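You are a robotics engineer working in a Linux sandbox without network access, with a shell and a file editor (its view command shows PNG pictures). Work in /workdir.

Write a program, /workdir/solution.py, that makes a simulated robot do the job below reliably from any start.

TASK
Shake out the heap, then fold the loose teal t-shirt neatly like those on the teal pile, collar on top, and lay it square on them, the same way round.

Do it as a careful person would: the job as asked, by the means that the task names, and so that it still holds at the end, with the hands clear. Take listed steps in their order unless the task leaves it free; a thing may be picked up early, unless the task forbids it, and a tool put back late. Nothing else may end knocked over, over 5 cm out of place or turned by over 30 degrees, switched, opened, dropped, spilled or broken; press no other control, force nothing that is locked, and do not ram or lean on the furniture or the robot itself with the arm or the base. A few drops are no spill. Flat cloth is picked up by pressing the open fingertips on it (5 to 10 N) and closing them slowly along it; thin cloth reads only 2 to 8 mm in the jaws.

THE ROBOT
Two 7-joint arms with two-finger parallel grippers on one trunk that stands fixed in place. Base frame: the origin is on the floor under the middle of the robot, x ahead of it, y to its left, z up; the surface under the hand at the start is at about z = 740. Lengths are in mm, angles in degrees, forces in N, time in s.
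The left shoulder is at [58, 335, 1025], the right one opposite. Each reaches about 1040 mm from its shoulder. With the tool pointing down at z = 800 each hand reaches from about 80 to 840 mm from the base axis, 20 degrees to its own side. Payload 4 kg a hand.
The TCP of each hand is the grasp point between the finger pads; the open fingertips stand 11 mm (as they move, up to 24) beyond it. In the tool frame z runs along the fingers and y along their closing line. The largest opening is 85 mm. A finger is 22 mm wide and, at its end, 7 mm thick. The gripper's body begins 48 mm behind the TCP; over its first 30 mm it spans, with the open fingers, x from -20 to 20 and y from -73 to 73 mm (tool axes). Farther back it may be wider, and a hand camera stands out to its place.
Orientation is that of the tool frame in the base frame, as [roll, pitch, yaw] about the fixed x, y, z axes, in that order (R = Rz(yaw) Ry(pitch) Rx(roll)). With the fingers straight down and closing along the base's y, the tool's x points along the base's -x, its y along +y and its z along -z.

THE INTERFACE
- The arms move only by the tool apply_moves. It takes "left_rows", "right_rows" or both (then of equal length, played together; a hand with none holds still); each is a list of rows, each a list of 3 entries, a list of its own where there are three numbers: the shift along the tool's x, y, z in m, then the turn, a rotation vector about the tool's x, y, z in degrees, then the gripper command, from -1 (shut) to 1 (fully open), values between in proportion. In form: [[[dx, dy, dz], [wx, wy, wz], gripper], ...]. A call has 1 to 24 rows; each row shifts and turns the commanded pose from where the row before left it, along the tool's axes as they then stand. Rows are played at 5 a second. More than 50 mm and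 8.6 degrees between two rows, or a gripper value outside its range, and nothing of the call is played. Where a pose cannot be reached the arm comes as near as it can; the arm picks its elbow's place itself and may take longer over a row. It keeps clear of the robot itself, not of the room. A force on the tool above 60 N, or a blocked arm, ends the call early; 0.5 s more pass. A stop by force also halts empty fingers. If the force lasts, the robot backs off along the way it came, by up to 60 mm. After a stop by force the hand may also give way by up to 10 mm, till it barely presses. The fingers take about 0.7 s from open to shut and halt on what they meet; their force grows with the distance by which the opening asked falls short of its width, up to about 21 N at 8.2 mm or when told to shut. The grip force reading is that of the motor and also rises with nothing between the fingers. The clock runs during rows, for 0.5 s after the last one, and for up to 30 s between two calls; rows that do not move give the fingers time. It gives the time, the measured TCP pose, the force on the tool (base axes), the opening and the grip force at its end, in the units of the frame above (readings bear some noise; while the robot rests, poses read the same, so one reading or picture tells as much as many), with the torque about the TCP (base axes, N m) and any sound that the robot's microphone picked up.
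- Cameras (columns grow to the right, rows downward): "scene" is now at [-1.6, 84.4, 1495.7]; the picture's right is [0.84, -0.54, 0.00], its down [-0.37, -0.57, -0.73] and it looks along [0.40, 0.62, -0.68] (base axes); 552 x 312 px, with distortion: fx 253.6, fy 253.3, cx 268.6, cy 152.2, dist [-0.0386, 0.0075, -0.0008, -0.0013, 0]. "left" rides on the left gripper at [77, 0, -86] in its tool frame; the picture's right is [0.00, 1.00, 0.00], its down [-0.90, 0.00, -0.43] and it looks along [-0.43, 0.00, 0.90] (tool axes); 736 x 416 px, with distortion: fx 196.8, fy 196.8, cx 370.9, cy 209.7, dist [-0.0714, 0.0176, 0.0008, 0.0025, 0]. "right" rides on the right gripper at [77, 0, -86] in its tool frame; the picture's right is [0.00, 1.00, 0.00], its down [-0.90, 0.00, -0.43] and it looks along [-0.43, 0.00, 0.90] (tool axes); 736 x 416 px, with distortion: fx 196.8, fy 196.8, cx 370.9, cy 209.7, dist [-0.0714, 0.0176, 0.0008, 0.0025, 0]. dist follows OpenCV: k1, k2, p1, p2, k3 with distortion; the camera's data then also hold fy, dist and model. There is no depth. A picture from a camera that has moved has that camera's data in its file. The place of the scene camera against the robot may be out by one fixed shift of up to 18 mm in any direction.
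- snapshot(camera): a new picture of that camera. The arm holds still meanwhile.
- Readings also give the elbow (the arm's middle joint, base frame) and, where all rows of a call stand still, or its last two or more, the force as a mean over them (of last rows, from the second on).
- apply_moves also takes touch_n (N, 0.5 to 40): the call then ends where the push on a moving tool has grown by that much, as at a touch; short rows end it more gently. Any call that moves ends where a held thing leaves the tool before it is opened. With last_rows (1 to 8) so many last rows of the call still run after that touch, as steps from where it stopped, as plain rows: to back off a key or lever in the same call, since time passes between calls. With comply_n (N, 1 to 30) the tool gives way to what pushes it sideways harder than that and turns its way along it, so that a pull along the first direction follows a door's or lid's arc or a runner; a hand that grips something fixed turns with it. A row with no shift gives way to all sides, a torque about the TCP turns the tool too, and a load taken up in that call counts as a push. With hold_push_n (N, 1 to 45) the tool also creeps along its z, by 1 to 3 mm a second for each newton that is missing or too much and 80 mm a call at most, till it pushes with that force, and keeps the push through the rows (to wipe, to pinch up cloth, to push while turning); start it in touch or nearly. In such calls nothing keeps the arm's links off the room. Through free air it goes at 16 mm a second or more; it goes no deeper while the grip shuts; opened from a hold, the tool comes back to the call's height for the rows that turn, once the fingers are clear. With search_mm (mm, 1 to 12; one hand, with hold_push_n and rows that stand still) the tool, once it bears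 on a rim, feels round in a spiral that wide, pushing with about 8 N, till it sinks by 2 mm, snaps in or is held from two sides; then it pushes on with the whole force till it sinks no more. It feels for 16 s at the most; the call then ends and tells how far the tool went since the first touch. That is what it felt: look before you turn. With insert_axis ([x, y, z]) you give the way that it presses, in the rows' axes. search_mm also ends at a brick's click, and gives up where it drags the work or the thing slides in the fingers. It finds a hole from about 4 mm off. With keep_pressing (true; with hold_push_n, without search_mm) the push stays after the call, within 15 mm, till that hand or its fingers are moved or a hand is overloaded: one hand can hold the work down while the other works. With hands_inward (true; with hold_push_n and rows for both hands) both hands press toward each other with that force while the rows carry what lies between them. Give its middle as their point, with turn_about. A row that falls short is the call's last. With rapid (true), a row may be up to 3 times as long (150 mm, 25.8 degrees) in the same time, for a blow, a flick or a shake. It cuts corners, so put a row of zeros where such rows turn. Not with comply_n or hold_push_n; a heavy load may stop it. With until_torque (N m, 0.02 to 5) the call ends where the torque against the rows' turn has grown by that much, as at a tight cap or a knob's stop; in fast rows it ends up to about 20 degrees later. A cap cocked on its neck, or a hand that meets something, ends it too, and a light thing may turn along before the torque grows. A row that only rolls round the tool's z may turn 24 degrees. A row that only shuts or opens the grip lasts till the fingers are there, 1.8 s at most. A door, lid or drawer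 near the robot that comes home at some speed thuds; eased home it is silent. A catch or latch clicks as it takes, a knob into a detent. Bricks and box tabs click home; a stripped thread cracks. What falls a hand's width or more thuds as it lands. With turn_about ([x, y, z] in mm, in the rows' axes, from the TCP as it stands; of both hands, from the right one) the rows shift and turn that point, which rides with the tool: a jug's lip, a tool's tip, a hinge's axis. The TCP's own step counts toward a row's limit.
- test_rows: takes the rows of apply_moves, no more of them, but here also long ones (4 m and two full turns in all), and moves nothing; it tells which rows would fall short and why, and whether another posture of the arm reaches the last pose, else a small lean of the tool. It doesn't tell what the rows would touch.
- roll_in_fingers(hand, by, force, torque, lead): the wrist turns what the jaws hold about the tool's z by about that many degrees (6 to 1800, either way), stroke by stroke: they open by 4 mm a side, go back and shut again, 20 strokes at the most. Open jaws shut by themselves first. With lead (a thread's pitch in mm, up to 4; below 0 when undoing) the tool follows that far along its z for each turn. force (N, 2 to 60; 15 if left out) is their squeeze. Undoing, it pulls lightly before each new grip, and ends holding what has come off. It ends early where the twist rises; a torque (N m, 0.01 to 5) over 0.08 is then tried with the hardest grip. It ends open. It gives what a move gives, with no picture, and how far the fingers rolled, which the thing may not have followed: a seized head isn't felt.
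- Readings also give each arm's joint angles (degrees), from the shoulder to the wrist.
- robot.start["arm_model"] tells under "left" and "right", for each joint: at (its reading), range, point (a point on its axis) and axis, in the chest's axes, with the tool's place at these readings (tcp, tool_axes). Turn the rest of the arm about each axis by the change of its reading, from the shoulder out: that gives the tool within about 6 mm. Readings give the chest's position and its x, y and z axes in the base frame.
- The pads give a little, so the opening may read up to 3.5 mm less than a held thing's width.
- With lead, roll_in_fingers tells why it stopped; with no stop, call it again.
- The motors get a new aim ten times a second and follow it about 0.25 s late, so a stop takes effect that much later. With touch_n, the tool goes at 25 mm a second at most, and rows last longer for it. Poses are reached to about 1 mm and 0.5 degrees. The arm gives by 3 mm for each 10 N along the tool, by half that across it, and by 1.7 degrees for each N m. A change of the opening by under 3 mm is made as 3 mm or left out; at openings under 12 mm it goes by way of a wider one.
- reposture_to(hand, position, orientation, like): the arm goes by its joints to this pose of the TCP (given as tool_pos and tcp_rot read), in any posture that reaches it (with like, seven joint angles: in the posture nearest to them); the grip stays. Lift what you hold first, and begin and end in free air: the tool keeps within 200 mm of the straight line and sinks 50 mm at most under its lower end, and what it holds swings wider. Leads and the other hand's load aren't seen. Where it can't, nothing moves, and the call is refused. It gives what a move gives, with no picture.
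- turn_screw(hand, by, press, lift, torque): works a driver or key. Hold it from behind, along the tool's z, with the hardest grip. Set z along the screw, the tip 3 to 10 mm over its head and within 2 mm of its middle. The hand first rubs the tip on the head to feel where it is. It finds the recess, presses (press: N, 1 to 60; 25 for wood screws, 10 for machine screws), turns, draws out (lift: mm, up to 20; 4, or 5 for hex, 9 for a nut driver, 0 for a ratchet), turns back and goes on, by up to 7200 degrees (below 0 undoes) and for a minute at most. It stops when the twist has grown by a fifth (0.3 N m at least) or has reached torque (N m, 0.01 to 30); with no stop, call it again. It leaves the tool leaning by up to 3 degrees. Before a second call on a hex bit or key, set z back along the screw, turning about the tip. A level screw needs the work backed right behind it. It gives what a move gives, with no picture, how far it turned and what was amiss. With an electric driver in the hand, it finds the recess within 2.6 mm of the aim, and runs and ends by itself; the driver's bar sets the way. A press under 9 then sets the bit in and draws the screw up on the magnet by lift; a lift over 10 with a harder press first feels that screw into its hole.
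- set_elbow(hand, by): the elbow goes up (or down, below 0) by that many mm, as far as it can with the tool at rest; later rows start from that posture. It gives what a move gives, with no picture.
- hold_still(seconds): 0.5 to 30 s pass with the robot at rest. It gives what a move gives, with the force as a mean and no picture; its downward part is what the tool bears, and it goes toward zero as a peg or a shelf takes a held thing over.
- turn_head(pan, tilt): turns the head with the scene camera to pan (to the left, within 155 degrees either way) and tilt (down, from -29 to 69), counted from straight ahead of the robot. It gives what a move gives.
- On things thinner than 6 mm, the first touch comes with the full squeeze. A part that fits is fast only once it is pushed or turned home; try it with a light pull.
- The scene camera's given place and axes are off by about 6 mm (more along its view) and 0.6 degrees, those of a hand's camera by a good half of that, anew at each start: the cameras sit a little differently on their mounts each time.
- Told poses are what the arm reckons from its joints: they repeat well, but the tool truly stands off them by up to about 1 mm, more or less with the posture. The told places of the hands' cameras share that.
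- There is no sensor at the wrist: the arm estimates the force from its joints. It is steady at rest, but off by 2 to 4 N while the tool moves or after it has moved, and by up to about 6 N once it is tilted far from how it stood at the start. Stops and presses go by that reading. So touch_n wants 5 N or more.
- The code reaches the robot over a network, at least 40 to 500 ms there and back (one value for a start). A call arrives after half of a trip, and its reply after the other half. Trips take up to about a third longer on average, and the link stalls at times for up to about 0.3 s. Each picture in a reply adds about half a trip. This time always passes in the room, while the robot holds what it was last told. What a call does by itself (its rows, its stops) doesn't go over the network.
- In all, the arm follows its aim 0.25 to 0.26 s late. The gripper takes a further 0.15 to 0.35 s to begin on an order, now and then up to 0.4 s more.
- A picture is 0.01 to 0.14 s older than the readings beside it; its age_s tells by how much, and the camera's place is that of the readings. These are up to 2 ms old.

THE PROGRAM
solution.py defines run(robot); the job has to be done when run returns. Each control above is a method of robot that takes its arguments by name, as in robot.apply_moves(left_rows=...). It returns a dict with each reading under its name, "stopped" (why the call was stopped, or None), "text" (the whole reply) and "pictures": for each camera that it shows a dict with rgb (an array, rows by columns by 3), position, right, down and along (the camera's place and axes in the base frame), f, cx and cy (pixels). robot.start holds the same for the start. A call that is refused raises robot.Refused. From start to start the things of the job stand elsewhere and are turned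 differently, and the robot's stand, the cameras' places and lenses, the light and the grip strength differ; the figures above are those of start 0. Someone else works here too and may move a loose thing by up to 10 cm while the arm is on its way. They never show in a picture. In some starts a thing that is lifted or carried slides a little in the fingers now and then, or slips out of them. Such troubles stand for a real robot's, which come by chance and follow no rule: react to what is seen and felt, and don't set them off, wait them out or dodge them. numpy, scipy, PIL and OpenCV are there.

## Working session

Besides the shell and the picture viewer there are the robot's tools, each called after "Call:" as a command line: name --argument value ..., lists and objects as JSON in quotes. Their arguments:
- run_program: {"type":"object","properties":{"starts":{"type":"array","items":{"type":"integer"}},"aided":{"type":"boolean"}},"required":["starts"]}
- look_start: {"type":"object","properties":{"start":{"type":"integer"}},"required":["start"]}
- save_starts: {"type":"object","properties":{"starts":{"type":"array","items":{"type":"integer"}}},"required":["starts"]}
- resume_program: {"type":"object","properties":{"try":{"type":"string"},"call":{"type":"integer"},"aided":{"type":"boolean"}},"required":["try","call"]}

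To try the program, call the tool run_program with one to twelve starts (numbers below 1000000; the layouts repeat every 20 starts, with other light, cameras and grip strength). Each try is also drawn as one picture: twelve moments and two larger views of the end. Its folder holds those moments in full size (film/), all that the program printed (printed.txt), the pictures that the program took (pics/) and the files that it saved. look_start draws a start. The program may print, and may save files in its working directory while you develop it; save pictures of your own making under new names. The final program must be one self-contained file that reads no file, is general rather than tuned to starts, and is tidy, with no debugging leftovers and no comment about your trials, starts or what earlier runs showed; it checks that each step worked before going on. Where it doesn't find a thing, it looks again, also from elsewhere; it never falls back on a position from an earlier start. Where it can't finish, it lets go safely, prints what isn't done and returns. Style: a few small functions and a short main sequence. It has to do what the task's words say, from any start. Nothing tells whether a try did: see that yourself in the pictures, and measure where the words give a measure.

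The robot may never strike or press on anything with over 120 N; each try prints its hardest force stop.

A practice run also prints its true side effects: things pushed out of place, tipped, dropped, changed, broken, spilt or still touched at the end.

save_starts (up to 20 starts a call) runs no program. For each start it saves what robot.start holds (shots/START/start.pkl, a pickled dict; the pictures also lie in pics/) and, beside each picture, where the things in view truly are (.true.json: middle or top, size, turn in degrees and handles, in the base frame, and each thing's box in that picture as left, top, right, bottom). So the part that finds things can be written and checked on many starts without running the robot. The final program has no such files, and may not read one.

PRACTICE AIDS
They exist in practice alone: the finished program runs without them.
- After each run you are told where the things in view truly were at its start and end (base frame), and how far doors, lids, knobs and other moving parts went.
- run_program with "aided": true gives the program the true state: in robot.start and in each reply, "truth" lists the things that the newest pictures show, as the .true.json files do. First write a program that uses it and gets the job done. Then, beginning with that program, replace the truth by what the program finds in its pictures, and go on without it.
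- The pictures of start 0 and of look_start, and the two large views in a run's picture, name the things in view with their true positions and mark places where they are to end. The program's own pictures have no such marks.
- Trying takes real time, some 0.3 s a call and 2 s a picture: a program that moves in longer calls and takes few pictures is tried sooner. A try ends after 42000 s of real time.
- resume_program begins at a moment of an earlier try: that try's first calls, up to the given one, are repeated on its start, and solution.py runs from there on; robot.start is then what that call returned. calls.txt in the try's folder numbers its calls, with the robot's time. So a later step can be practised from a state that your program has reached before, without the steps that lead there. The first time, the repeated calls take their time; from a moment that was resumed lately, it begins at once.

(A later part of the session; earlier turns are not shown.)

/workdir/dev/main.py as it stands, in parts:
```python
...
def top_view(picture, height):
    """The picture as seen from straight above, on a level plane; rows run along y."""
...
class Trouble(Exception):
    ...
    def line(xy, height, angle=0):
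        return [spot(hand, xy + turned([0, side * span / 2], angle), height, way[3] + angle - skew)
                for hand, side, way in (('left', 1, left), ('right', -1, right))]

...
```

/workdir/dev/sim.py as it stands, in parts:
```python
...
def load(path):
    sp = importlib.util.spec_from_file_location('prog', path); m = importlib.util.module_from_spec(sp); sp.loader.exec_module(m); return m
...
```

```bash
cd /workdir/dev; cat sim.py; cat strip.py; cat tl.py
```

```text
"""Local stand-in robot with my own cloth. usage: sim.py prog.py START [out]"""
import sys, os, pickle, json, time, importlib.util
os.environ.setdefault('ZF', '5000'); os.environ.setdefault('OMP_NUM_THREADS', '1'); os.environ.setdefault('OPENBLAS_NUM_THREADS', '1')
sys.path.insert(0, '/workdir/dev')
import numpy as np, cv2
from kin import Arm, Rot
from cloth import Cloth, raster, pad, f32, LAYERS
import geo
cv2.setNumThreads(1)
HANDS = ('left', 'right')
def tip(w): return 24 - 57.15 * (1 - np.sqrt(1 - ((w / 2 - 5) / 57.15) ** 2))
TEX = np.zeros((500, 500, 3), np.uint8); TEX[:] = (45, 120, 130); PLAIN = TEX.copy()
cv2.rectangle(TEX, (185, 232), (315, 258), (225, 222, 210), -1); cv2.fillPoly(TEX, [np.array([(235, 264), (265, 264), (250, 318)])], (225, 222, 210))
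for r in (6, 20, 33, 46):
    for a in (0, 180): cv2.ellipse(TEX, (250, 325), (r, r), a, -40, 40, (215, 175, 60), 5)
FING = np.zeros((416, 736), np.uint8)
for pts in ([(291, 239), (304, 243), (303, 272), (284, 305), (320, 416), (125, 416), (195, 298), (255, 283)], [(437, 240), (449, 240), (485, 283), (545, 298), (618, 416), (420, 416), (455, 305), (437, 270)], [(300, 345), (440, 345), (440, 416), (300, 416)]): cv2.fillPoly(FING, [np.array(pts)], 1)
def segdist(a, b, c, d):
    t = np.linspace(0, 1, 9)[:, None]; return np.linalg.norm((a + (b - a) * t)[:, None] - (c + (d - c) * t)[None], axis=2).min()
class Refused(Exception): pass
def view(c, p, pile=None, noise=None):
    Hh, W = p['size']; zb = np.full(Hh * W, 1e9, f32); oa = np.zeros((Hh * W, 4), f32); ob = oa.copy()
    def draw(x, T, uv, face):
        n = np.cross(x[T[:, 1]] - x[T[:, 0]], x[T[:, 2]] - x[T[:, 0]]); N = np.zeros_like(x)
        for k in range(3): np.add.at(N, T[:, k], n * face[:, None])
        N /= np.linalg.norm(N, axis=1)[:, None] + 1e-9; z = (x - p['position']) @ p['along']
        q = geo.project(p, x); z[np.linalg.norm(x - p['position'], axis=1) > 3.5 * z] = 0
        front = np.einsum('ij,ij->i', n, p['position'] - x[T[:, 0]]) > 0
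        for printed in (0, 1):
            t = np.ascontiguousarray(T[(front & (face > 0)) == printed]); raster(pad(np.c_[q, z]), pad(np.c_[uv, np.full(len(x), printed)]), pad(N), t, len(t), W, Hh, zb, oa, ob)
    g = np.stack(np.meshgrid(np.arange(0, W, 4.), np.arange(0, Hh, 4.)), -1); r = geo.rays(p, g.reshape(-1, 2)).reshape(*g.shape[:2], 3).astype(f32)
    mx, my = np.meshgrid(np.arange(W, dtype=f32) / 4, np.arange(Hh, dtype=f32) / 4); r = cv2.remap(r, mx, my, 1, borderMode=1)
    t = (740 - p['position'][2]) / np.minimum(r[..., 2], -1e-3); X = p['position'] + r * t[..., None]
    tab = (X[..., 0] > 265) & (X[..., 0] < 1065) & (X[..., 1] > -110) & (X[..., 1] < 1290)
    im = np.where(tab[..., None], [122, 118, 112], [50, 48, 50]).astype(f32)
    draw(c.x[:, :3].astype(float), c.T, c.U, c.face)
    if pile is not None:
        (x0, y0), yaw = pile; a = np.array([np.cos(np.radians(yaw)), np.sin(np.radians(yaw))]); l = np.array([a[1], -a[0]])
        us, vs = np.r_[-107, np.linspace(-103, 103, 8), 107], np.r_[-122, np.linspace(-118, 118, 8), 122]; u, v = [k.ravel() for k in np.meshgrid(us, vs)]
        x = np.c_[[x0, y0] + u[:, None] * l + v[:, None] * a, np.where((abs(u) > 105) | (abs(v) > 120), 740, 779.)]; i = np.array([j * 10 + k for j in range(9) for k in range(9)])
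        T = np.vstack([np.c_[i, i + 1, i + 11], np.c_[i, i + 11, i + 10]]); draw(x, T, np.c_[u, v + 352], np.ones(len(T), int))
    hit = (zb < 1e8); A = oa[hit]; iu, iv = np.clip(A[:, 0] + 250, 0, 499).astype(int), np.clip(A[:, 1], 0, 499).astype(int)
    col = np.where(A[:, 2:3] > .5, TEX[iv, iu], PLAIN[iv, iu]) * (.62 + .45 * np.abs(ob[hit, :3] @ [.45, .3, .84]))[:, None]
    im.reshape(-1, 3)[hit] = col
    d = np.minimum(zb.reshape(Hh, W), t); im *= np.clip(1 + (cv2.GaussianBlur(np.minimum(d, 2000).astype(f32), (0, 0), 2.5) - np.minimum(d, 2000)) * .05, .6, 1)[..., None]
    if noise is not None: im = cv2.GaussianBlur(im, (0, 0), .7) + noise.randn(Hh, W, 3) * 2.5
    return np.clip(im, 0, 255).astype(np.uint8)
def cam(pos, at, size=(300, 400), f=330, up=(0, 0, 1)):
    a = np.subtract(at, pos) * 1.; a /= np.linalg.norm(a); r = np.cross(a, up); r /= np.linalg.norm(r)
    return dict(position=np.array(pos, float), along=a, right=r, down=np.cross(a, r), f=f, fy=f, cx=size[1] / 2, cy=size[0] / 2, dist=np.zeros(5), size=size)
class Sim:
    Refused = Refused
    def __init__(s, n, heap=True, **kw):
        s.rs = np.random.RandomState(n); s.start = pickle.load(open(f'/workdir/shots/{n % 20}/start.pkl', 'rb')); s.n = n
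        th = json.load(open(f'/workdir/shots/{n % 20}/pics/000_scene.true.json'))['things'] + json.load(open(f'/workdir/shots/{n % 20}/pics/000_left.true.json'))['things']
        top = max([t for t in th if t['name'].startswith('folded')], key=lambda t: t['centre'][2]); s.pile = top['centre'][:2], top['yaw'] + 90
        s.c = c = Cloth(**kw); c.pile(*s.pile); s.t = 0; s.calls = 0; s.awake = 0; s.film = []; s.warned = {}; s.quiet = 0; s.filmdt = float(os.environ.get('FILM', 0)); s.lastfilm = 0
        s.arm = {h: Arm(h, s.start[h + '_joint angles']) for h in HANDS}; s.w = {h: 85. for h in HANDS}; s.held = {h: None for h in HANDS}; s.F = {h: np.zeros(3) for h in HANDS}
        s.pose = {h: s.arm[h].fk(s.arm[h].q)[:2] for h in HANDS}; s.head = s.start['head pan, tilt']; s.pics = s.start['pictures']
        s.err = {k: (s.rs.randn(3) * m, Rot.from_rotvec(s.rs.randn(3) * a, degrees=True)) for k, m, a in (('left', 2, .2), ('right', 2, .2), ('scene', 8, .35))}
        if heap: s.heap([t for t in th if t['name'] == 'teal t-shirt'][0]['centre'])
        s.start['pictures'] = {k: s.picture(k) for k in s.pics}
    def heap(s, at):
        c = s.c; f = f'/tmp/heap{LAYERS}_{s.n}.npy'
        if os.path.exists(f): c.x[:] = np.load(f); return
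        rs = np.random.RandomState(s.n); c.flat((300, 200), 0, rs.choice([-1, 1])); i = np.where(np.linalg.norm(c.U - c.U[rs.randint(c.n)], axis=1) < 18)[0]; c.w[i] = 0
        for to, n in [((*at[:2], 1350), 80)] + [((at[0] + rs.randn() * 35, at[1] + rs.randn() * 35, z), 22) for z in (1250, 1150, 1050, 950, 870, 810)]:
            a = c.x[i].copy(); d = np.r_[to, 0] - a.mean(0)
            for k in range(n): c.goal[i] = a + d * (k + 1) / n; c.step()
        c.w[:] = 1
        for k in range(40): c.step()
        c.x[:, :2] += np.array(at[:2]) - c.x[:, :2].mean(0); c.v[:] = 0; np.save(f, c.x)
    def warn(s, kind, *a):
        if s.t - s.warned.get(kind, -9) > 6: print('  !!', kind, 't %.0f call %d' % (s.t, s.calls), *a)
        s.warned[kind] = s.t
    def grip(s, h, w):
        c = s.c; p, R = s.pose[h]; g = s.held[h]
        if g is None and w < s.w[h] and w < 62:
            w0 = s.w[h]; q = (c.x[:, :3] - p) @ R; i = np.where((abs(q[:, 0]) < 13) & (abs(q[:, 1]) < w0 / 2 + 5) & (q[:, 2] < tip(w0) + 4) & (q[:, 2] > -45) & (c.w > 0))[0]
            if len(i): s.held[h] = g = dict(i=i, q=q[i], w0=w0, ridge=abs(R[2, 2]) > .8, shut=False); c.w[i] = 0
        if g is not None:
            g['shut'] |= w < 3
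            if w > s.w[h] and w > 12: c.w[g['i']] = 1; s.held[h] = None; s.quiet = 0
            else:
                q = g['q'].copy(); k = min(w / g['w0'], 1); y = q[:, 1].copy(); depth = np.maximum(tip(g['w0']) - q[:, 2], 0)
                if g['ridge']:
                    q[:, 1] = y * k + np.clip(y / 6, -1, 1) * (1 - k) * (1.2 + np.minimum(depth, 25) * .6); q[:, 2] += tip(w) - tip(g['w0']) - np.maximum(g['w0'] / 2 - abs(y), 0) * np.sqrt(1 - k * k) * .9
                else: m = y.mean(); q[:, 1] = m * k + (y - m) * (.6 + .4 * k)
                x = p + q @ R.T; x[:, 2] = np.maximum(x[:, 2], 741); c.goal[g['i'], :3] = x
        s.w[h] = w
    def run(s, T, to={}, ws={}):
        n = max(1, round(T / .02)); a = dict(s.pose); w0 = dict(s.w); c = s.c; rv = {h: Rot.from_matrix(to[h][1] @ a[h][1].T).as_rotvec() for h in to}
        for k in range(n):
            f = (k + 1) / n
            for h in to: s.pose[h] = a[h][0] + (to[h][0] - a[h][0]) * f, Rot.from_rotvec(rv[h] * f).as_matrix() @ a[h][1]
            for h in HANDS: s.grip(h, w0[h] + (ws.get(h, w0[h]) - w0[h]) * f)
            if any(s.held.values()): s.quiet = 0
            if s.quiet < 35:
                c.step(); s.awake += .02; s.quiet += 1 if np.percentile(np.abs(c.v).max(1), 99) < 25 else .3
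                if s.filmdt and s.t > s.lastfilm + s.filmdt: s.lastfilm = s.t; s.shot(True)
            s.t += .02
    def shot(s, side=False):
        p = cam((1250, -150, 1300), (520, 400, 880), f=380) if side else cam((620, 380, 2200), (620, 380, 740), (230, 400), 460, (1, 0, 0))
        im = view(s.c, p, s.pile); cv2.putText(im, '%.0f' % s.t, (3, 14), 0, .5, (255, 255, 0))
        if side:
            for q, R in s.pose.values():
                a, b = geo.project(p, np.array([q + R[:, 2] * 20, q - R[:, 2] * 120])).astype(int); cv2.line(im, tuple(map(int, a)), tuple(map(int, b)), (255, 255, 255), 2)
        s.film.append(im)
    def low(s, h, p, R, w): return min((p + R @ [x, y, z])[2] for x in (-11, 11) for y, z in ((w / 2 + 7, tip(w)), (-w / 2 - 7, tip(w)), (65, -50), (-65, -50)))
    def check(s):
        L = {}
        for h, a in s.arm.items():
            p, R, P, _ = a.fk(a.q); L[h] = [(P[1], P[3], 48), (P[3], P[5], 48), (P[5], p - R[:, 2] * 75, 46), (p - R[:, 2] * 60, p + R[:, 2] * 15, 25), (p + R @ [30, 0, -90], p + R @ [77, 0, -86], 25)]
            for u, v, r in L[h][1:]:
                for x in (u, v):
                    if x[0] > 740 - r and x[1] < -235 + r: s.warn('shelf', h, x.round())
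                    if np.hypot(x[0] + 20, x[1]) < 150 + r and x[2] < 1600: s.warn('trunk', h, x.round())
                    if r > 25 and x[2] < 745 + r and x[0] > 265 - r: s.warn('table', h, x.round())
            if abs(a.q[5]) < 12 or a.q[1] < 3: s.warn('singular' + h, a.q.round())
        d = min(segdist(a, b, c, e) - r - q for a, b, r in L['left'] for c, e, q in L['right'])
        if d < 15: s.warn('arms', round(d), s.pose['left'][0].round(), s.pose['right'][0].round())
    def read(s, stopped=None):
        s.calls += 1; r = {'time': round(s.t, 1), 'stopped': stopped, 'text': '', 'pictures': {}}
        for h, a in s.arm.items():
            p, R = s.pose[h]; g = s.held[h]; w = s.w[h]
            if g is not None: w = max(w, min(1.2 + len(g['i']) * .5 / LAYERS, 14))
            r.update({h + '_tool_pos': p.round(1).tolist(), h + '_tcp_rot': Rot.from_matrix(R).as_euler('xyz', degrees=True).round(1).tolist(), h + '_wrist_force': (s.F[h] + s.rs.randn(3)).tolist(), h + '_grip_width': round(w, 1), h + '_joint angles': a.q.round(1).tolist()})
        return r
    def apply_moves(s, rapid=False, hold_push_n=None, touch_n=None, keep_pressing=False, **kw):
        rows = {h: kw.pop(h + '_rows') for h in HANDS if h + '_rows' in kw}; assert not kw, kw; n = len(next(iter(rows.values()))); k = 3 if rapid else 1
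        if not 1 <= n <= 24 or any(len(v) != n for v in rows.values()) or (rapid and hold_push_n): raise Refused('rows')
        for v in rows.values():
            for d, w, g in v:
                json.dumps([d, w, g])
                if np.linalg.norm(d) > .05 * k or np.linalg.norm(w) > 8.6 * k or not -1 <= g <= 1: raise Refused('row %s %s %s' % (d, w, g))
        aim = {h: s.pose[h] for h in rows}; stopped = None; s.run(.1)
        for j in range(n):
            to = {}; ws = {}; T = .2
            for h in rows:
                d, w, g = rows[h][j]; p, R = aim[h]; p = p + R @ d * 1000; R = R @ Rot.from_rotvec(w, degrees=True).as_matrix(); a = s.arm[h]; q = a.q.copy(); ws[h] = (g + 1) * 42.5
                e = 740.5 - s.low(h, p, R, ws[h]); s.F[h][2] = 0
                if hold_push_n:
                    if j == 0: T = max(T, abs(e) / 16 + .5); p = p + R[:, 2] * e / R[2, 2]; e = 0
                    s.F[h][2] = hold_push_n
                aim[h] = p, R
                if e > 0:
                    p = p + [0, 0, e]; s.F[h][2] = e * 3.3
                    if touch_n and e * 3.3 > touch_n: stopped = 'touch'; s.F[h][2] = touch_n
                    elif e > 9: s.warn('press', h, round(e))
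                to[h] = a.ik(p, R); T = max(T, np.abs(a.q - q).max() / 65, abs(ws[h] - s.w[h]) / 120, np.linalg.norm(d) * 40 if touch_n else 0)
                if np.linalg.norm(to[h][0] - p) > 6: s.warn('short' + h, p.round(), np.linalg.norm(to[h][0] - p).round(), a.q.round())
            s.run(T, to, ws); s.check()
            if stopped: break
        s.run(.6); return s.read(stopped)
    def turn_head(s, pan, tilt): s.head = pan, tilt; s.run(1.5); return s.read()
    def hold_still(s, seconds): s.run(seconds + .2); return s.read()
    def picture(s, k):
        p = dict(s.pics[k]); p['size'] = p['rgb'].shape[:2]
        if k == 'scene':
            f = lambda a, b: Rot.from_euler('ZY', [a, b], degrees=True).as_matrix(); M = f(*s.head) @ f(*s.start['head pan, tilt']).T; o = o0 = np.array([-30, 40, 1470.])
        else:
            M = s.pose[k][1] @ Rot.from_euler('xyz', s.start[k + '_tcp_rot'], degrees=True).as_matrix().T; o0 = np.array(s.start[k + '_tool_pos']); o = s.pose[k][0]
        p['position'] = o + M @ (p['position'] - o0); t = dict(p); t['position'] = p['position'] + s.err[k][0]
        for a in ('right', 'down', 'along'): p[a] = M @ p[a]; t[a] = s.err[k][1].apply(p[a])
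        p['rgb'] = view(s.c, t, s.pile, s.rs)
        if k != 'scene': p['rgb'][FING > 0] = 150
        return p
    def snapshot(s, camera):
        s.run(.3); s.calls += 1
        if camera != 'scene' and not s.filmdt: s.shot()
        return {'pictures': {camera: s.picture(camera)}, 'stopped': None, 'text': '', 'truth': s.truth()}
    def truth(s):
        x = s.c.x[:, :3].astype(float); return [dict(name='teal t-shirt', own_corners=x[s.c.keys[:4]].round().tolist(), neck=x[s.c.keys[4]].round().tolist(), centre=x.mean(0).round().tolist(), lies_open=0)]
    def save(s, path, cols=5):
        F = s.film + [s.film[0] * 0] * (-len(s.film) % cols); cv2.imwrite(path, np.vstack([np.hstack(F[i:i + cols]) for i in range(0, len(F), cols)])[..., ::-1])
def load(path):
    sp = importlib.util.spec_from_file_location('prog', path); m = importlib.util.module_from_spec(sp); sp.loader.exec_module(m); return m
if __name__ == '__main__':
    path = os.path.abspath(sys.argv[1])
    for n in map(int, sys.argv[2:]):
        os.makedirs(f'/tmp/sim/start{n}', exist_ok=True); os.chdir(f'/tmp/sim/start{n}'); t = time.time(); s = Sim(n)
        try: load(path).run(s)
        finally:
            s.shot(bool(s.filmdt)); s.save(f'/tmp/sim/{n}.jpg'); print('== start', n, 'sim %.0f awake %.0f real %.0f' % (s.t, s.awake, time.time() - t), flush=True)
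import sys,glob,cv2,numpy as np
# strip.py 'dirpattern%s' n.. [-a from] : rows of the v*.png notes
pat=sys.argv[1]; rows=[]; cols=8
for n in sys.argv[2:]:
    n,_,rng=n.partition(':'); L=[cv2.imread(f) for f in sorted(glob.glob(pat%n+'/v*.png'))]
    if rng: a,_,b=rng.partition(':'); L=L[int(a):int(b) if b else None]
    for i in range(0,len(L),cols): rows.append(np.hstack(L[i:i+cols]))
w=max(r.shape[1] for r in rows); im=np.vstack([np.pad(r,((0,0),(0,w-r.shape[1]),(0,0))) for r in rows]); k=min(1,1900/w,1500/im.shape[0])
cv2.imwrite('/tmp/a.jpg',cv2.resize(im,None,fx=k,fy=k,interpolation=3))
from sim import *
c=Cloth(); out=[]
def go(I,to,T):
    a=[c.x[i].copy() for i in I]; n=int(T/.02)
    for k in range(n):
        for i,b,t in zip(I,a,to): c.goal[i]=b+(np.r_[t,0]-b.mean(0))*(k+1)/n
        c.step()
def pic(at=None,f=1100,pile=None): at=c.x[:,:2].mean(0) if at is None else at; out.append(view(c,cam((*at,2000),(*at,740),(300,300),f,(1,0,0)),pile))
def side(d,pile=None): m=c.x[:,:3].mean(0).astype(float); out.append(view(c,cam(m+d,m,(300,300),480),pile))
def grab(p,r=12):
    d=np.linalg.norm(c.x[:,:2]-p,axis=1); i=np.where(d<max(r,d.min()+3))[0]; c.w[i]=0; return i
def fold(pts,to,hmax,z1,turn=.5,r=12):
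    I=[grab(p,r) for p in pts]; a=[c.x[i].copy() for i in I]; n=130
    for k in range(1,n+1):
        t=np.pi*k/n
        for i,b,p,q in zip(I,a,pts,to):
            m=b.mean(0)[:3]; d=np.r_[np.subtract(q,p),0]; R=Rot.from_rotvec(np.cross([0,0,1],d)/np.linalg.norm(d)*min(t*1.5,np.pi)*turn)
            c.goal[i,:3]=R.apply(b[:,:3]-m)+m+d*(1-np.cos(t))/2+[0,0,min(hmax,np.linalg.norm(d)*.35)*np.sin(t)+z1*k/n]
        c.step()
        if k==n*6//10 and hmax!=70: side([450,-250,250])
    c.w[:]=1; go([],[],.6); print(c.stat[0],c.x[:,:3].min(0).round(),c.x[:,:3].max(0).round())
W=lambda u,v: np.array([560+u,-40+v])
def strip():
    if os.path.exists('/tmp/strip.npy'): c.x[:]=np.load('/tmp/strip.npy'); c.v[:]=0; return
    c.flat((560,-40),90,-1)
    for s in (1,-1): fold([W(s*168,8),W(s*234,380)],[W(s*46,8),W(s*-20,380)],70,14)
    np.save('/tmp/strip.npy',c.x)
def save(n): cv2.imwrite('/tmp/b%s.jpg'%n,np.hstack(out)[...,::-1])
```

```bash
cd /workdir/dev; sed -n 1,241p cloth.py | cut -c1-220 | head -130; cat t5.py t6.py; ls /workdir/runs | tail -50
```

```text
import numpy as np, cv2
from scipy.spatial import Delaunay
from jit import jit, V, F, I
f32 = np.float32
import os; LAYERS = int(os.environ.get('LAYERS', 2)); H = 3.6 / LAYERS; CELL = 22.0; ZF = float(os.environ.get('ZF', 850)); PUSH = float(os.environ.get('PUSH', .5)); NH = 8191
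HALF = [(0, 0), (175, 0), (172, 288), (210, 275), (243, 385), (135, 438), (57, 480), (30, 470), (0, 467)]
SEAM = [0, 1, 1, 0, 1, 1, 0, 0]
def mesh(d=17., layers=2):
    B = []; seam = []
    for k in range(8):
        a, b = np.array(HALF[k], float), np.array(HALF[k + 1], float); n = max(1, round(np.linalg.norm(b - a) / d))
        for i in range(n): B.append(a + (b - a) * i / n); seam.append(SEAM[k] or (i == 0 and k and SEAM[k - 1]))
    B.append(np.array(HALF[-1], float)); seam.append(0)
    B = np.array(B + [p * [-1, 1] for p in B[-2:0:-1]]); seam = np.array(seam + seam[-2:0:-1], bool)
    poly = B.astype(f32); ins = lambda p: cv2.pointPolygonTest(poly, (float(p[0]), float(p[1])), True)
    rs = np.random.RandomState(0)
    Q = np.array([(x + (j % 2) * d / 2, y) for j, y in enumerate(np.arange(d * .866, 480, d * .866)) for x in np.arange(-15, 16) * d])
    Q = Q[[ins(p) > d * .55 for p in Q]]; Q += rs.randn(*Q.shape) * 1.2
    U = np.vstack([B, Q]); seam = np.r_[seam, np.zeros(len(Q), bool)]; T = Delaunay(U).simplices
    e1, e2 = U[T[:, 1]] - U[T[:, 0]], U[T[:, 2]] - U[T[:, 0]]; ar = e1[:, 0] * e2[:, 1] - e1[:, 1] * e2[:, 0]
    T[ar < 0] = T[ar < 0][:, ::-1]; T = T[(abs(ar) > 20) & np.array([ins(U[t].mean(0)) > 0 for t in T])]
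    if layers == 1: return U, np.zeros(len(U), int), T, np.ones(len(T), int)
    back = np.where(seam, np.arange(len(U)), len(U) + np.cumsum(~seam) - 1)
    c = U[T].mean(1); TF = T[((c[:, 0] / 50) ** 2 + ((c[:, 1] - 482) / 50) ** 2 > 1)]; TB = back[T[~seam[T].all(1)]][:, ::-1]
    side = np.r_[np.where(seam, 0, 1), -np.ones((~seam).sum(), int)]; U = np.vstack([U, U[~seam]])
    T = np.vstack([TF, TB]); face = np.r_[np.ones(len(TF), int), -np.ones(len(TB), int)]
    used = np.unique(T); m = np.zeros(len(U), int); m[used] = np.arange(len(used))
    return U[used], side[used], m[T], face

@jit
def broad(x: V, E: I, ne: int, T: I, nt: int, n: int, rest: V, mid: V, rmid: V, key: I, head: I, order: I, out: I, mg: float, v: V, Td: float, EO: I, mark: I, push: V, stat: I):
    m = 0; stat[0] = 0
    for i in range(n):
        mark[i] -= 1; push[i] = 0.
    for mode in range(2):
        cnt = nt
        if mode == 1: cnt = ne
        for k in range(NH + 3): head[k] = 0
        for k in range(cnt):
            if mode == 0:
                p = (x[T[3 * k]] + x[T[3 * k + 1]] + x[T[3 * k + 2]]) / 3.; rmid[k] = (rest[T[3 * k]] + rest[T[3 * k + 1]] + rest[T[3 * k + 2]]) / 3.
            else:
                p = (x[E[2 * k]] + x[E[2 * k + 1]]) * .5; rmid[k] = (rest[E[2 * k]] + rest[E[2 * k + 1]]) * .5
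            mid[k] = p; q = p / CELL + 200.
            h = (int(q.x) * 929 + int(q.y) * 31 + int(q.z)) & NH; key[k] = h; head[h] += 1
        for k in range(NH + 2): head[k + 1] += head[k]
        for k in range(cnt):
            head[key[k]] -= 1; order[head[key[k]]] = k
        if mode == 0:
            cnt = n
            for i in range(ne):
                a = E[2 * i]; b = E[2 * i + 1]; p = (x[a] + x[b]) * .5; u = x[b] - x[a]
                q = p / CELL + 199.5; h0 = int(q.x) * 929 + int(q.y) * 31 + int(q.z)
                for dx in range(2):
                    for dy in range(2):
                        h = h0 + dx * 929 + dy * 31
                        for dz in range(2):
                            for o in range(head[(h + dz) & NH], head[((h + dz) & NH) + 1]):
                                k = order[o]; d = mid[k] - p
                                if dot(d, d) > 260.: continue
                                c = T[3 * k]; e = T[3 * k + 1]; g = T[3 * k + 2]
                                e1 = x[e] - x[c]; e2 = x[g] - x[c]; nn = cross(e1, e2); s = dot(nn, x[a] - x[c]); t = dot(nn, x[b] - x[c])
                                if s * t > -1.: continue
                                if a == c or a == e or a == g or b == c or b == e or b == g: continue
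                                fr = s / (s - t); d = x[a] + u * fr - x[c]; uu = dot(nn, nn)
                                s = dot(cross(d, e2), nn) / uu; t = dot(cross(e1, d), nn) / uu
                                if s < 0. or t < 0. or s + t > 1.: continue
                                stat[0] += 1; mark[a] = 2; mark[b] = 2; mark[c] = 2; mark[e] = 2; mark[g] = 2
                                nn = nn / sqrt(uu); G = nn * 0.
                                for j in range(2):
                                    if EO[2 * i + j] < 0: continue
                                    w = x[EO[2 * i + j]] - x[a]; M = cross(u, w); R = cross(nn, M); R = R / sqrt(dot(R, R) + 1e-6)
                                    if dot(R, cross(M, u)) < 0.: R = -R
                                    G += R - nn * (dot(u, R) / dot(u, nn))
                                G = G / sqrt(dot(G, G) + 1.)
                                push[a] += G * (1. - fr); push[b] += G * fr; push[c] -= G * (1. - s - t); push[e] -= G * s; push[g] -= G * t
        for i in range(cnt):
            if mode == 0:
                p = x[i]; r = rest[i]; lim = 300.; near = 330.
            else:
                p = mid[i]; r = rmid[i]; a = E[2 * i]; b = E[2 * i + 1]; lim = 340.; near = 480.
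            q = p / CELL + 200.; h0 = int(q.x) * 929 + int(q.y) * 31 + int(q.z)
            for dx in range(-1, 2):
                for dy in range(-1, 2):
                    for dz in range(-1, 2):
                        h = (h0 + dx * 929 + dy * 31 + dz) & NH
                        for o in range(head[h], head[h + 1]):
                            k = order[o]
                            if mode == 1 and k <= i: continue
                            d = mid[k] - p
                            if dot(d, d) > lim: continue
                            d = rmid[k] - r
                            if dot(d, d) < near or m > 399000: continue
                            if mode == 0:
                                a = T[3 * k]; b = T[3 * k + 1]; c = T[3 * k + 2]
                                if a == i or b == i or c == i: continue
                                nn = cross(x[b] - x[a], x[c] - x[a]); s = dot(nn, p - x[a])
                                t = mg * sqrt(dot(nn, nn)); uu = dot(nn, v[i] - (v[a] + v[b] + v[c]) / 3.) * Td
                                if min(s, s + uu) > t or max(s, s + uu) < -t: continue
                                if mark[i] > 0 and mark[a] > 0 and mark[b] > 0 and mark[c] > 0 and p.z > ZF: continue
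                                out[5 * m] = 0; out[5 * m + 1] = i; out[5 * m + 2] = a; out[5 * m + 3] = b; out[5 * m + 4] = c; m += 1
                            else:
                                c = E[2 * k]; e = E[2 * k + 1]
                                if a == c or a == e or b == c or b == e: continue
                                u = x[b] - x[a]; w = x[e] - x[c]; d = x[a] - x[c]
                                uu = dot(u, u); ww = dot(w, w); uw = dot(u, w); ud = dot(u, d); wd = dot(w, d)
                                s = min(max((uw * wd - ud * ww) / (uu * ww - uw * uw + 1.), 0.), 1.); t = min(max((uw * s + wd) / ww, 0.), 1.); s = min(max((uw * t - ud) / uu, 0.), 1.)
                                d = d + u * s - w * t
                                t = sqrt(dot(d, d) + 1e-9)
                                if t + min(dot(d, v[a] + v[b] - v[c] - v[e]) * .5 * Td / t, 0.) > mg: continue
                                if mark[a] > 0 and mark[b] > 0 and mark[c] > 0 and mark[e] > 0 and p.z > ZF: continue
                                out[5 * m] = 1; out[5 * m + 1] = a; out[5 * m + 2] = b; out[5 * m + 3] = c; out[5 * m + 4] = e; m += 1
    return m

@jit
def advance(x: V, v: V, xp: V, w: F, goal: V, n: int, E: I, L: F, ne: int, Bi: I, Bk: V, Ba: F, nb: int, pr: I, npr: int, ci: I, cw: V, cn: V, box: V, blocks: int, sub: int, dt: float, drag: float, mut: float, muc: float
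    total = blocks * sub; done = 0; m = 0
    for blk in range(blocks):
        m = 0
        for k in range(npr):
            a = pr[5 * k + 1]; b = pr[5 * k + 2]; c = pr[5 * k + 3]; e = pr[5 * k + 4]
            if pr[5 * k] == 0:
                u = x[c] - x[b]; q = x[e] - x[b]; d = x[a] - x[b]
                uu = dot(u, u); qq = dot(q, q); uq = dot(u, q); ud = dot(u, d); qd = dot(q, d); den = 1. / (uu * qq - uq * uq + .01)
                s = (qq * ud - uq * qd) * den; t = (uu * qd - uq * ud) * den
                if s < -.1 or t < -.1 or s + t > 1.1: continue
                wt = (1, 0, 0, 0) - (0, 1, 0, 0) * (1. - s - t) - (0, 0, 1, 0) * s - (0, 0, 0, 1) * t
            else:
                u = x[b] - x[a]; q = x[e] - x[c]; d = x[a] - x[c]
                uu = dot(u, u); qq = dot(q, q); uq = dot(u, q); ud = dot(u, d); qd = dot(q, d); den = uu * qq - uq * uq
from tl import *
m=sys.argv[1]; x0=np.load('/tmp/packetA2.npy'); ce=np.array([555,70.])
cases={'0':[((648,172),830),((648,172),880)],'1':[((650,70),830),((555,178),830)]}[m]
for p,z in cases:
    c.x[:]=x0; c.v[:]=0; p=np.array(p,float); d=(p-ce)/np.linalg.norm(p-ce); i=grab(p,17); D=370
    pile=(ce+d*D,-90); c.pile(*pile); a=c.x[i].copy(); m0=a.mean(0)[:3]
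    def way(r0,r1,A,B,T):
        n=int(T/.02)
        for k in range(1,n+1):
            f=k/n; R=Rot.from_rotvec(np.cross(np.r_[d,0],[0,0,1])*np.radians(r0+(r1-r0)*f)); c.goal[i,:3]=R.apply(a[:,:3]-m0)+np.array(A)+(np.array(B)-A)*f; c.step()
    P=lambda s,z:[*(p+d*s),z]
    way(0,30,m0,P(60,z),.8); way(30,30,P(60,z),P(190,z),1); side([-d[1]*450+d[0]*200,d[0]*450+d[1]*200,250],pile)
    way(30,30,P(190,z),P(280,z),.7); side([-d[1]*450+d[0]*200,d[0]*450+d[1]*200,250],pile)
    way(30,0,P(280,z),P(D,795),1); c.w[:]=1; go([],[],.7); pic(pile[0],1100,pile)
save(m)
from tl import *
m=sys.argv[1]; x0=np.load('/tmp/packetB2.npy')
cases={'0':[(222,1,False),(222,1,True)],'1':[(425,-1,False),(425,-1,True)]}[m]
for y,sg,low in cases:
    c.x[:]=x0; c.v[:]=0; I=[grab((x,y),19) for x in (475,645)]; a=[c.x[i].copy() for i in I]; M=[b.mean(0)[:3] for b in a]; c.pile((480,1850),0)
    def way(A,B,T):
        n=int(T/.02)
        for k in range(1,n+1):
            r,dy,z=np.array(A)+(np.array(B)-A)*k/n; R=Rot.from_rotvec([np.radians(-r*sg),0,0])
            for i,b,q in zip(I,a,M): c.goal[i,:3]=R.apply(b[:,:3]-q)+q+[0,dy*sg,z]
            c.step()
    if low: W_=[(0,0,0),(45,60,150),(90,220,215),(135,380,150),(160,470,15)]
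    else: W_=[(0,0,0),(45,60,150),(90,220,280),(90,220,300),(135,380,150),(160,500,15)]
    for k,(A,B) in enumerate(zip(W_,W_[1:])):
        way(A,B,1.1)
        if k==len(W_)-4: side([450,-250*sg,0])
    c.w[:]=1; go([],[],.7); pic()
save(m)
002_start1
003_start0
004_start0
004_start1
004_start10
004_start11
004_start2
004_start3
004_start4
004_start5
004_start6
004_start7
004_start8
004_start9
005_start5
006_start0
007_start0
007_start1
007_start10
007_start11
007_start2
007_start3
007_start4
007_start5
007_start6
007_start7
007_start8
007_start9
008_start0
008_start1
008_start2
008_start3
009_start0
009_start1
009_start2
009_start3
```

```bash
cd /workdir
cd dev; sed -n 175,241p cloth.py | cut -c1-250; cat kin.py | cut -c1-200; python - <<'E'
import json,glob
for n in range(20):
    T={}
    for f in glob.glob(f'/workdir/shots/{n}/pics/*.true.json'):
        for t in json.load(open(f))['things']: T[t['name']+str(round(t['centre'][2]/10))]=t
    print(n,[(t['name'][:14],[round(x) for x in t['centre']],round(t.get('yaw',0))) for t in T.values()])
E
```

```text
                        d = p - xp[i]; d = d - nn * dot(d, nn)
                        p = p + nn * s - d * min(1., mut * box[5 * j + 4].y * s / sqrt(dot(d, d) + 1e-12))
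                    x[i] = p
            for i in range(n): v[i] = min(max((x[i] - xp[i]) / dt, -1500.), 1500.)
    return m

@jit
def raster(p: V, A: V, Bq: V, T: I, nt: int, W: int, Hh: int, zb: F, oa: V, ob: V):
    for k in range(nt):
        i = T[3 * k]; j = T[3 * k + 1]; l = T[3 * k + 2]; a = p[i]; b = p[j]; c = p[l]
        lo = min(min(a, b), c); hi = max(max(a, b), c)
        if lo.z < 8. or hi.x < 0. or hi.y < 0. or lo.x > float(W) or lo.y > float(Hh): continue
        u = b - a; q = c - a; den = u.x * q.y - u.y * q.x
        if abs(den) < 1e-4: continue
        for y in range(int(max(lo.y, 0.)), int(min(hi.y + 1., float(Hh)))):
            for xx in range(int(max(lo.x, 0.)), int(min(hi.x + 1., float(W)))):
                dx = xx - a.x; dy = y - a.y; s = (dx * q.y - dy * q.x) / den; t = (u.x * dy - u.y * dx) / den
                if s < 0. or t < 0. or s + t > 1.: continue
                z = (a + u * s + q * t).z; o = y * W + xx
                if z < zb[o]:
                    zb[o] = z; r = 1. - s - t
                    oa[o] = A[i] * r + A[j] * s + A[l] * t; ob[o] = Bq[i] * r + Bq[j] * s + Bq[l] * t
    return 0

def pad(a): return np.ascontiguousarray(np.c_[a, np.zeros((len(a), 4 - a.shape[1]))], f32)
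class Cloth:
    def __init__(s, bend=14., drag=2.2, mut=.6, muc=.45, dt=1e-3):
        s.U, s.side, s.T, s.face = mesh(layers=LAYERS); U = s.U; n = s.n = len(U); s.T = np.ascontiguousarray(s.T, np.int64)
        s.drag, s.mut, s.muc, s.dt = drag, mut, muc, dt
        ed = {}
        for t, f in zip(s.T, s.face):
            for k in range(3): ed.setdefault(tuple(sorted((t[k], t[(k + 1) % 3]))), []).append((t[(k + 2) % 3], f))
        rs = np.random.RandomState(1); keys = list(ed); rs.shuffle(keys)
        s.E = np.array(keys, np.int64); s.L = np.linalg.norm(U[s.E[:, 0]] - U[s.E[:, 1]], axis=1).astype(f32)
        s.EO = np.array([([c for c, g in ed[k]] + [-1])[:2] for k in keys], np.int64); s.mark = np.zeros(n, np.int64); s.push = np.zeros((n, 4), f32); s.stat = np.zeros(2, np.int64)
        cot = lambda a, b: a @ b / abs(a[0] * b[1] - a[1] * b[0]); Bi, Bk, Ba = [], [], []
        for a, b in keys:
            for f in (1, -1):
                o = [c for c, g in ed[a, b] if g == f]
                if len(o) != 2: continue
                c, d = o; e = U[b] - U[a]
                c1, c2, c3, c4 = cot(e, U[c] - U[a]), cot(e, U[d] - U[a]), cot(-e, U[c] - U[b]), cot(-e, U[d] - U[b])
                K = np.array([c3 + c4, c1 + c2, -c1 - c3, -c2 - c4]); area = e @ e * (1 / (c1 + c3) + 1 / (c2 + c4)) / 2
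                k = 9810 * bend ** 3 / 250 * dt * dt / area; Bi.append([a, b, c, d]); Bk.append(K); Ba.append(k / (1 + 9 * k * K @ K))
        s.Bi, s.Bk, s.Ba = np.array(Bi, np.int64), np.array(Bk, f32), np.array(Ba, f32)
        s.rest = pad(np.c_[U, s.side * 40.]); s.flat(); s.xp = s.x.copy(); s.w = np.ones(n, f32); s.goal = s.x.copy()
        z = lambda *k, t=f32: np.zeros(k, t); s.mid, s.rmid = z(len(s.E), 4), z(len(s.E), 4)
        s.key, s.head, s.order, s.pr, s.ci = (z(k, t=np.int64) for k in (len(s.E), NH + 4, len(s.E), 2000000, 800000))
        s.cw, s.cn = z(200000, 4), z(400000, 4); s.pile((480, 850), 0)
        s.keys = [int(np.argmin(np.linalg.norm(U - k, axis=1) + (s.side > 0) * .1)) for k in [(-175, 0), (175, 0), (-243, 385), (243, 385), (0, 467)]]
    def flat(s, at=(300, 210), yaw=0, up=-1):
        c, n = np.cos(np.radians(yaw)), np.sin(np.radians(yaw)); u, v = s.U.T; u = -u * up
        s.x = pad(np.c_[at[0] + c * v - n * u, at[1] + n * v + c * u, 742.2 + s.side * up * 1.1]); s.v = s.x * 0
    def pile(s, xy, yaw):
        c, n = np.cos(np.radians(yaw)), np.sin(np.radians(yaw))
        s.box = pad(np.array([[665, 590, 720], [1, 0, 0], [0, 1, 0], [392, 692, 12], [8.9, 1, 0], [*xy, 730], [c, n, 0], [-n, c, 0], [110, 95, 39], [12.9, 1.3, 0]]))
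    def step(s, T=.02):
        s.npr = broad(s.x, s.E, len(s.E), s.T, len(s.T), s.n, s.rest, s.mid, s.rmid, s.key, s.head, s.order, s.pr, H + 2.2, s.v, T * 1.3, s.EO, s.mark, s.push, s.stat)
        if s.stat[0]: s.x += s.push * (s.w * PUSH / np.maximum(1, np.linalg.norm(s.push, axis=1)))[:, None]
        s.nc = advance(s.x, s.v, s.xp, s.w, s.goal, s.n, s.E, s.L, len(s.E), s.Bi, s.Bk, s.Ba, len(s.Bi), s.pr, s.npr, s.ci, s.cw, s.cn, s.box, round(T / s.dt / 4), 4, s.dt, s.drag, s.mut, s.muc)
    def crossings(s):
        p = s.pr[:5 * s.npr].reshape(-1, 5); from scipy.spatial import cKDTree
        x = s.x[:, :3].astype(float); pairs = cKDTree(x[s.E].mean(1)).sparse_distance_matrix(cKDTree(x[s.T].mean(1)), 16, output_type='ndarray')
        e, t = s.E[pairs['i']], s.T[pairs['j']]; ok = ~(e[:, :, None] == t[:, None, :]).any((1, 2)); e, t = e[ok], t[ok]
        M = np.stack([x[t[:, 1]] - x[t[:, 0]], x[t[:, 2]] - x[t[:, 0]], x[e[:, 0]] - x[e[:, 1]]], -1) + np.eye(3) * 1e-7
        r = np.linalg.solve(M, (x[e[:, 0]] - x[t[:, 0]])[..., None])[..., 0]
        return int(((r > 0).all(1) & (r[:, 0] + r[:, 1] < 1) & (r[:, 2] < 1)).sum())
import numpy as np, pickle
from scipy.spatial.transform import Rotation as Rot
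M=pickle.load(open('/workdir/shots/0/start.pkl','rb'))['arm_model']
CH=np.array([0,0,1024.8])
def rodr(a,t):
    K=np.array([[0,-a[2],a[1]],[a[2],0,-a[0]],[-a[1],a[0],0]]); return np.eye(3)+np.sin(t)*K+(1-np.cos(t))*K@K
class Arm:
    def __init__(s,h,q=None):
        m=M[h]; s.h=h; s.at=np.array(m['at']); s.rng=np.array(m['range']); s.pt=np.array(m['point'])+CH
        s.ax=np.array(m['axis']); s.ax/=np.linalg.norm(s.ax,axis=1)[:,None]
        s.tcp=np.array(m['tcp'])+CH; s.R0=Rot.from_matrix(np.array(m['tool_axes']).T).as_matrix()
        s.q=np.array(q if q is not None else s.at,float)
    def fk(s,q):
        R=np.eye(3); t=np.zeros(3); P=[];A=[]
        for i in range(7):
            P.append(R@s.pt[i]+t); A.append(R@s.ax[i])
            Ri=rodr(s.ax[i],np.radians(q[i]-s.at[i])); t=R@(s.pt[i]-Ri@s.pt[i])+t; R=R@Ri
        return R@s.tcp+t,R@s.R0,np.array(P),np.array(A)
    def ik(s,p,R,it=30):
        q=s.q.copy()
        for k in range(it):
            x,Q,P,A=s.fk(q)
            e=np.r_[(p-x)/300,Rot.from_matrix(R@Q.T).as_rotvec()]
            if np.abs(e).max()<1e-3 and k>1: break
            J=np.vstack([np.cross(A,x-P).T/300,A.T])
            mid=s.rng.mean(1); half=(s.rng[:,1]-s.rng[:,0])/2; u=(q-mid)/half
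            g=-0.03*u**9
            Je=np.cross(A[:3],P[3]-P[:3])[:,2]/400; g[:3]+=0.01*Je
            w=np.ones(7)
            for _ in range(3):
                Jw=J*w; Ji=Jw.T@np.linalg.inv(Jw@Jw.T+2e-3*np.eye(6))
                dq=Ji@e+((np.eye(7)-Ji@Jw)@(g*w) if k<2 else 0)
                bad=((q>=s.rng[:,1]-1e-6)&(dq>0))|((q<=s.rng[:,0]+1e-6)&(dq<0))
                if not bad.any(): break
                w[bad]=0
            dq*=min(1,0.3/np.abs(dq).max()) if np.abs(dq).max()>0 else 0
            q=np.clip(q+np.degrees(dq),s.rng[:,0],s.rng[:,1])
        s.q=q; x,Q,P,A=s.fk(q); s.P=P
        return x,Q
    def go(s,p,R,n=20):
        x,Q,_,_=s.fk(s.q); Q=Rot.from_matrix(Q); worst=0
        for f in np.arange(1,n+1)/n:
            t=x+(np.array(p)-x)*f; T=(Q*Rot.from_rotvec((Q.inv()*R).as_rotvec()*f)).as_matrix()
            y,Y=s.ik(t,T); worst=max(worst,np.linalg.norm(y-t))
        return round(worst,1), np.round(s.q).tolist(), np.round(s.P[3]).tolist(), np.round(s.P[5]).tolist()
DOWN = Rot.from_euler('xyz', [180, 0, 180], degrees=True)
def tool(yaw=0, lean=0, toward=0):
    a = np.radians(toward)
    return Rot.from_rotvec(np.radians(lean) * np.array([np.sin(a), -np.cos(a), 0])) * Rot.from_euler('z', yaw, degrees=True) * DOWN
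0 [('teal t-shirt', [551, 436, 770], 0), ('folded teal t-', [480, 846, 771], -68), ('folded teal t-', [488, 856, 750], -71)]
1 [('teal t-shirt', [540, 439, 770], 0), ('folded teal t-', [453, 820, 771], -106), ('folded teal t-', [462, 819, 750], -108)]
2 [('teal t-shirt', [542, 441, 770], 0)]
3 [('teal t-shirt', [545, 428, 770], 0), ('folded teal t-', [464, 852, 771], -73), ('folded teal t-', [474, 865, 750], -76)]
4 [('teal t-shirt', [547, 429, 770], 0), ('folded teal t-', [475, 861, 771], -101)]
5 [('teal t-shirt', [544, 454, 772], 0), ('folded teal t-', [467, 722, 771], -69), ('folded teal t-', [476, 734, 750], -72)]
6 [('teal t-shirt', [545, 442, 770], 0), ('folded teal t-', [479, 759, 771], -69), ('folded teal t-', [487, 770, 750], -71)]
7 [('teal t-shirt', [563, 430, 772], 0), ('folded teal t-', [507, 743, 771], -61), ('folded teal t-', [513, 752, 750], -64)]
8 [('teal t-shirt', [545, 454, 772], 0), ('folded teal t-', [503, 830, 771], -116), ('folded teal t-', [513, 834, 750], -118)]
9 [('teal t-shirt', [532, 421, 772], 0)]
10 [('teal t-shirt', [535, 419, 772], 0), ('folded teal t-', [444, 856, 771], -99), ('folded teal t-', [454, 852, 750], -102)]
11 [('teal t-shirt', [546, 454, 772], 0)]
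12 [('teal t-shirt', [535, 451, 772], 0), ('folded teal t-', [421, 824, 771], -91), ('folded teal t-', [430, 826, 750], -94)]
13 [('teal t-shirt', [563, 440, 772], 0)]
14 [('teal t-shirt', [544, 416, 772], 0), ('folded teal t-', [507, 717, 771], -58), ('folded teal t-', [513, 726, 750], -60)]
15 [('teal t-shirt', [527, 441, 772], 0), ('folded teal t-', [463, 717, 771], -90), ('folded teal t-', [472, 721, 750], -92)]
16 [('teal t-shirt', [526, 439, 772], 0)]
17 [('teal t-shirt', [563, 429, 772], 0), ('folded teal t-', [452, 721, 771], -93), ('folded teal t-', [461, 722, 750], -95)]
18 [('teal t-shirt', [526, 439, 772], 0), ('folded teal t-', [513, 870, 771], -63), ('folded teal t-', [520, 879, 750], -66)]
19 [('teal t-shirt', [542, 441, 770], 0), ('folded teal t-', [444, 737, 771], -93), ('folded teal t-', [453, 738, 750], -95)]
```

```bash
cd /workdir/dev; python - <<'E'
import pickle,cv2,numpy as np,main
main.CORNER=np.array([100.,-350.])
o=[]
for n in range(20):
    s=pickle.load(open(f'/workdir/shots/{n}/start.pkl','rb'))
    best=None
    vs=[main.top_view(s['pictures'][k],0)[:240,:200] for k in ('right','scene')]
    im=np.where(vs[1].sum(2,keepdims=True)>0,vs[1],vs[0]) if 0 else vs[0]
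    im=np.ascontiguousarray(im)
    cv2.line(im,(66,96),(66,239),(255,0,0));cv2.line(im,(66,96),(199,96),(255,0,0)); cv2.putText(im,str(n),(3,14),0,.5,(255,255,0))
    o.append(im)
cv2.imwrite('/tmp/a.jpg',np.vstack([np.hstack(o[i:i+7]+[o[0]*0]*(7-len(o[i:i+7]))) for i in range(0,20,7)])[...,::-1])
E
```

```text
(no output)
```

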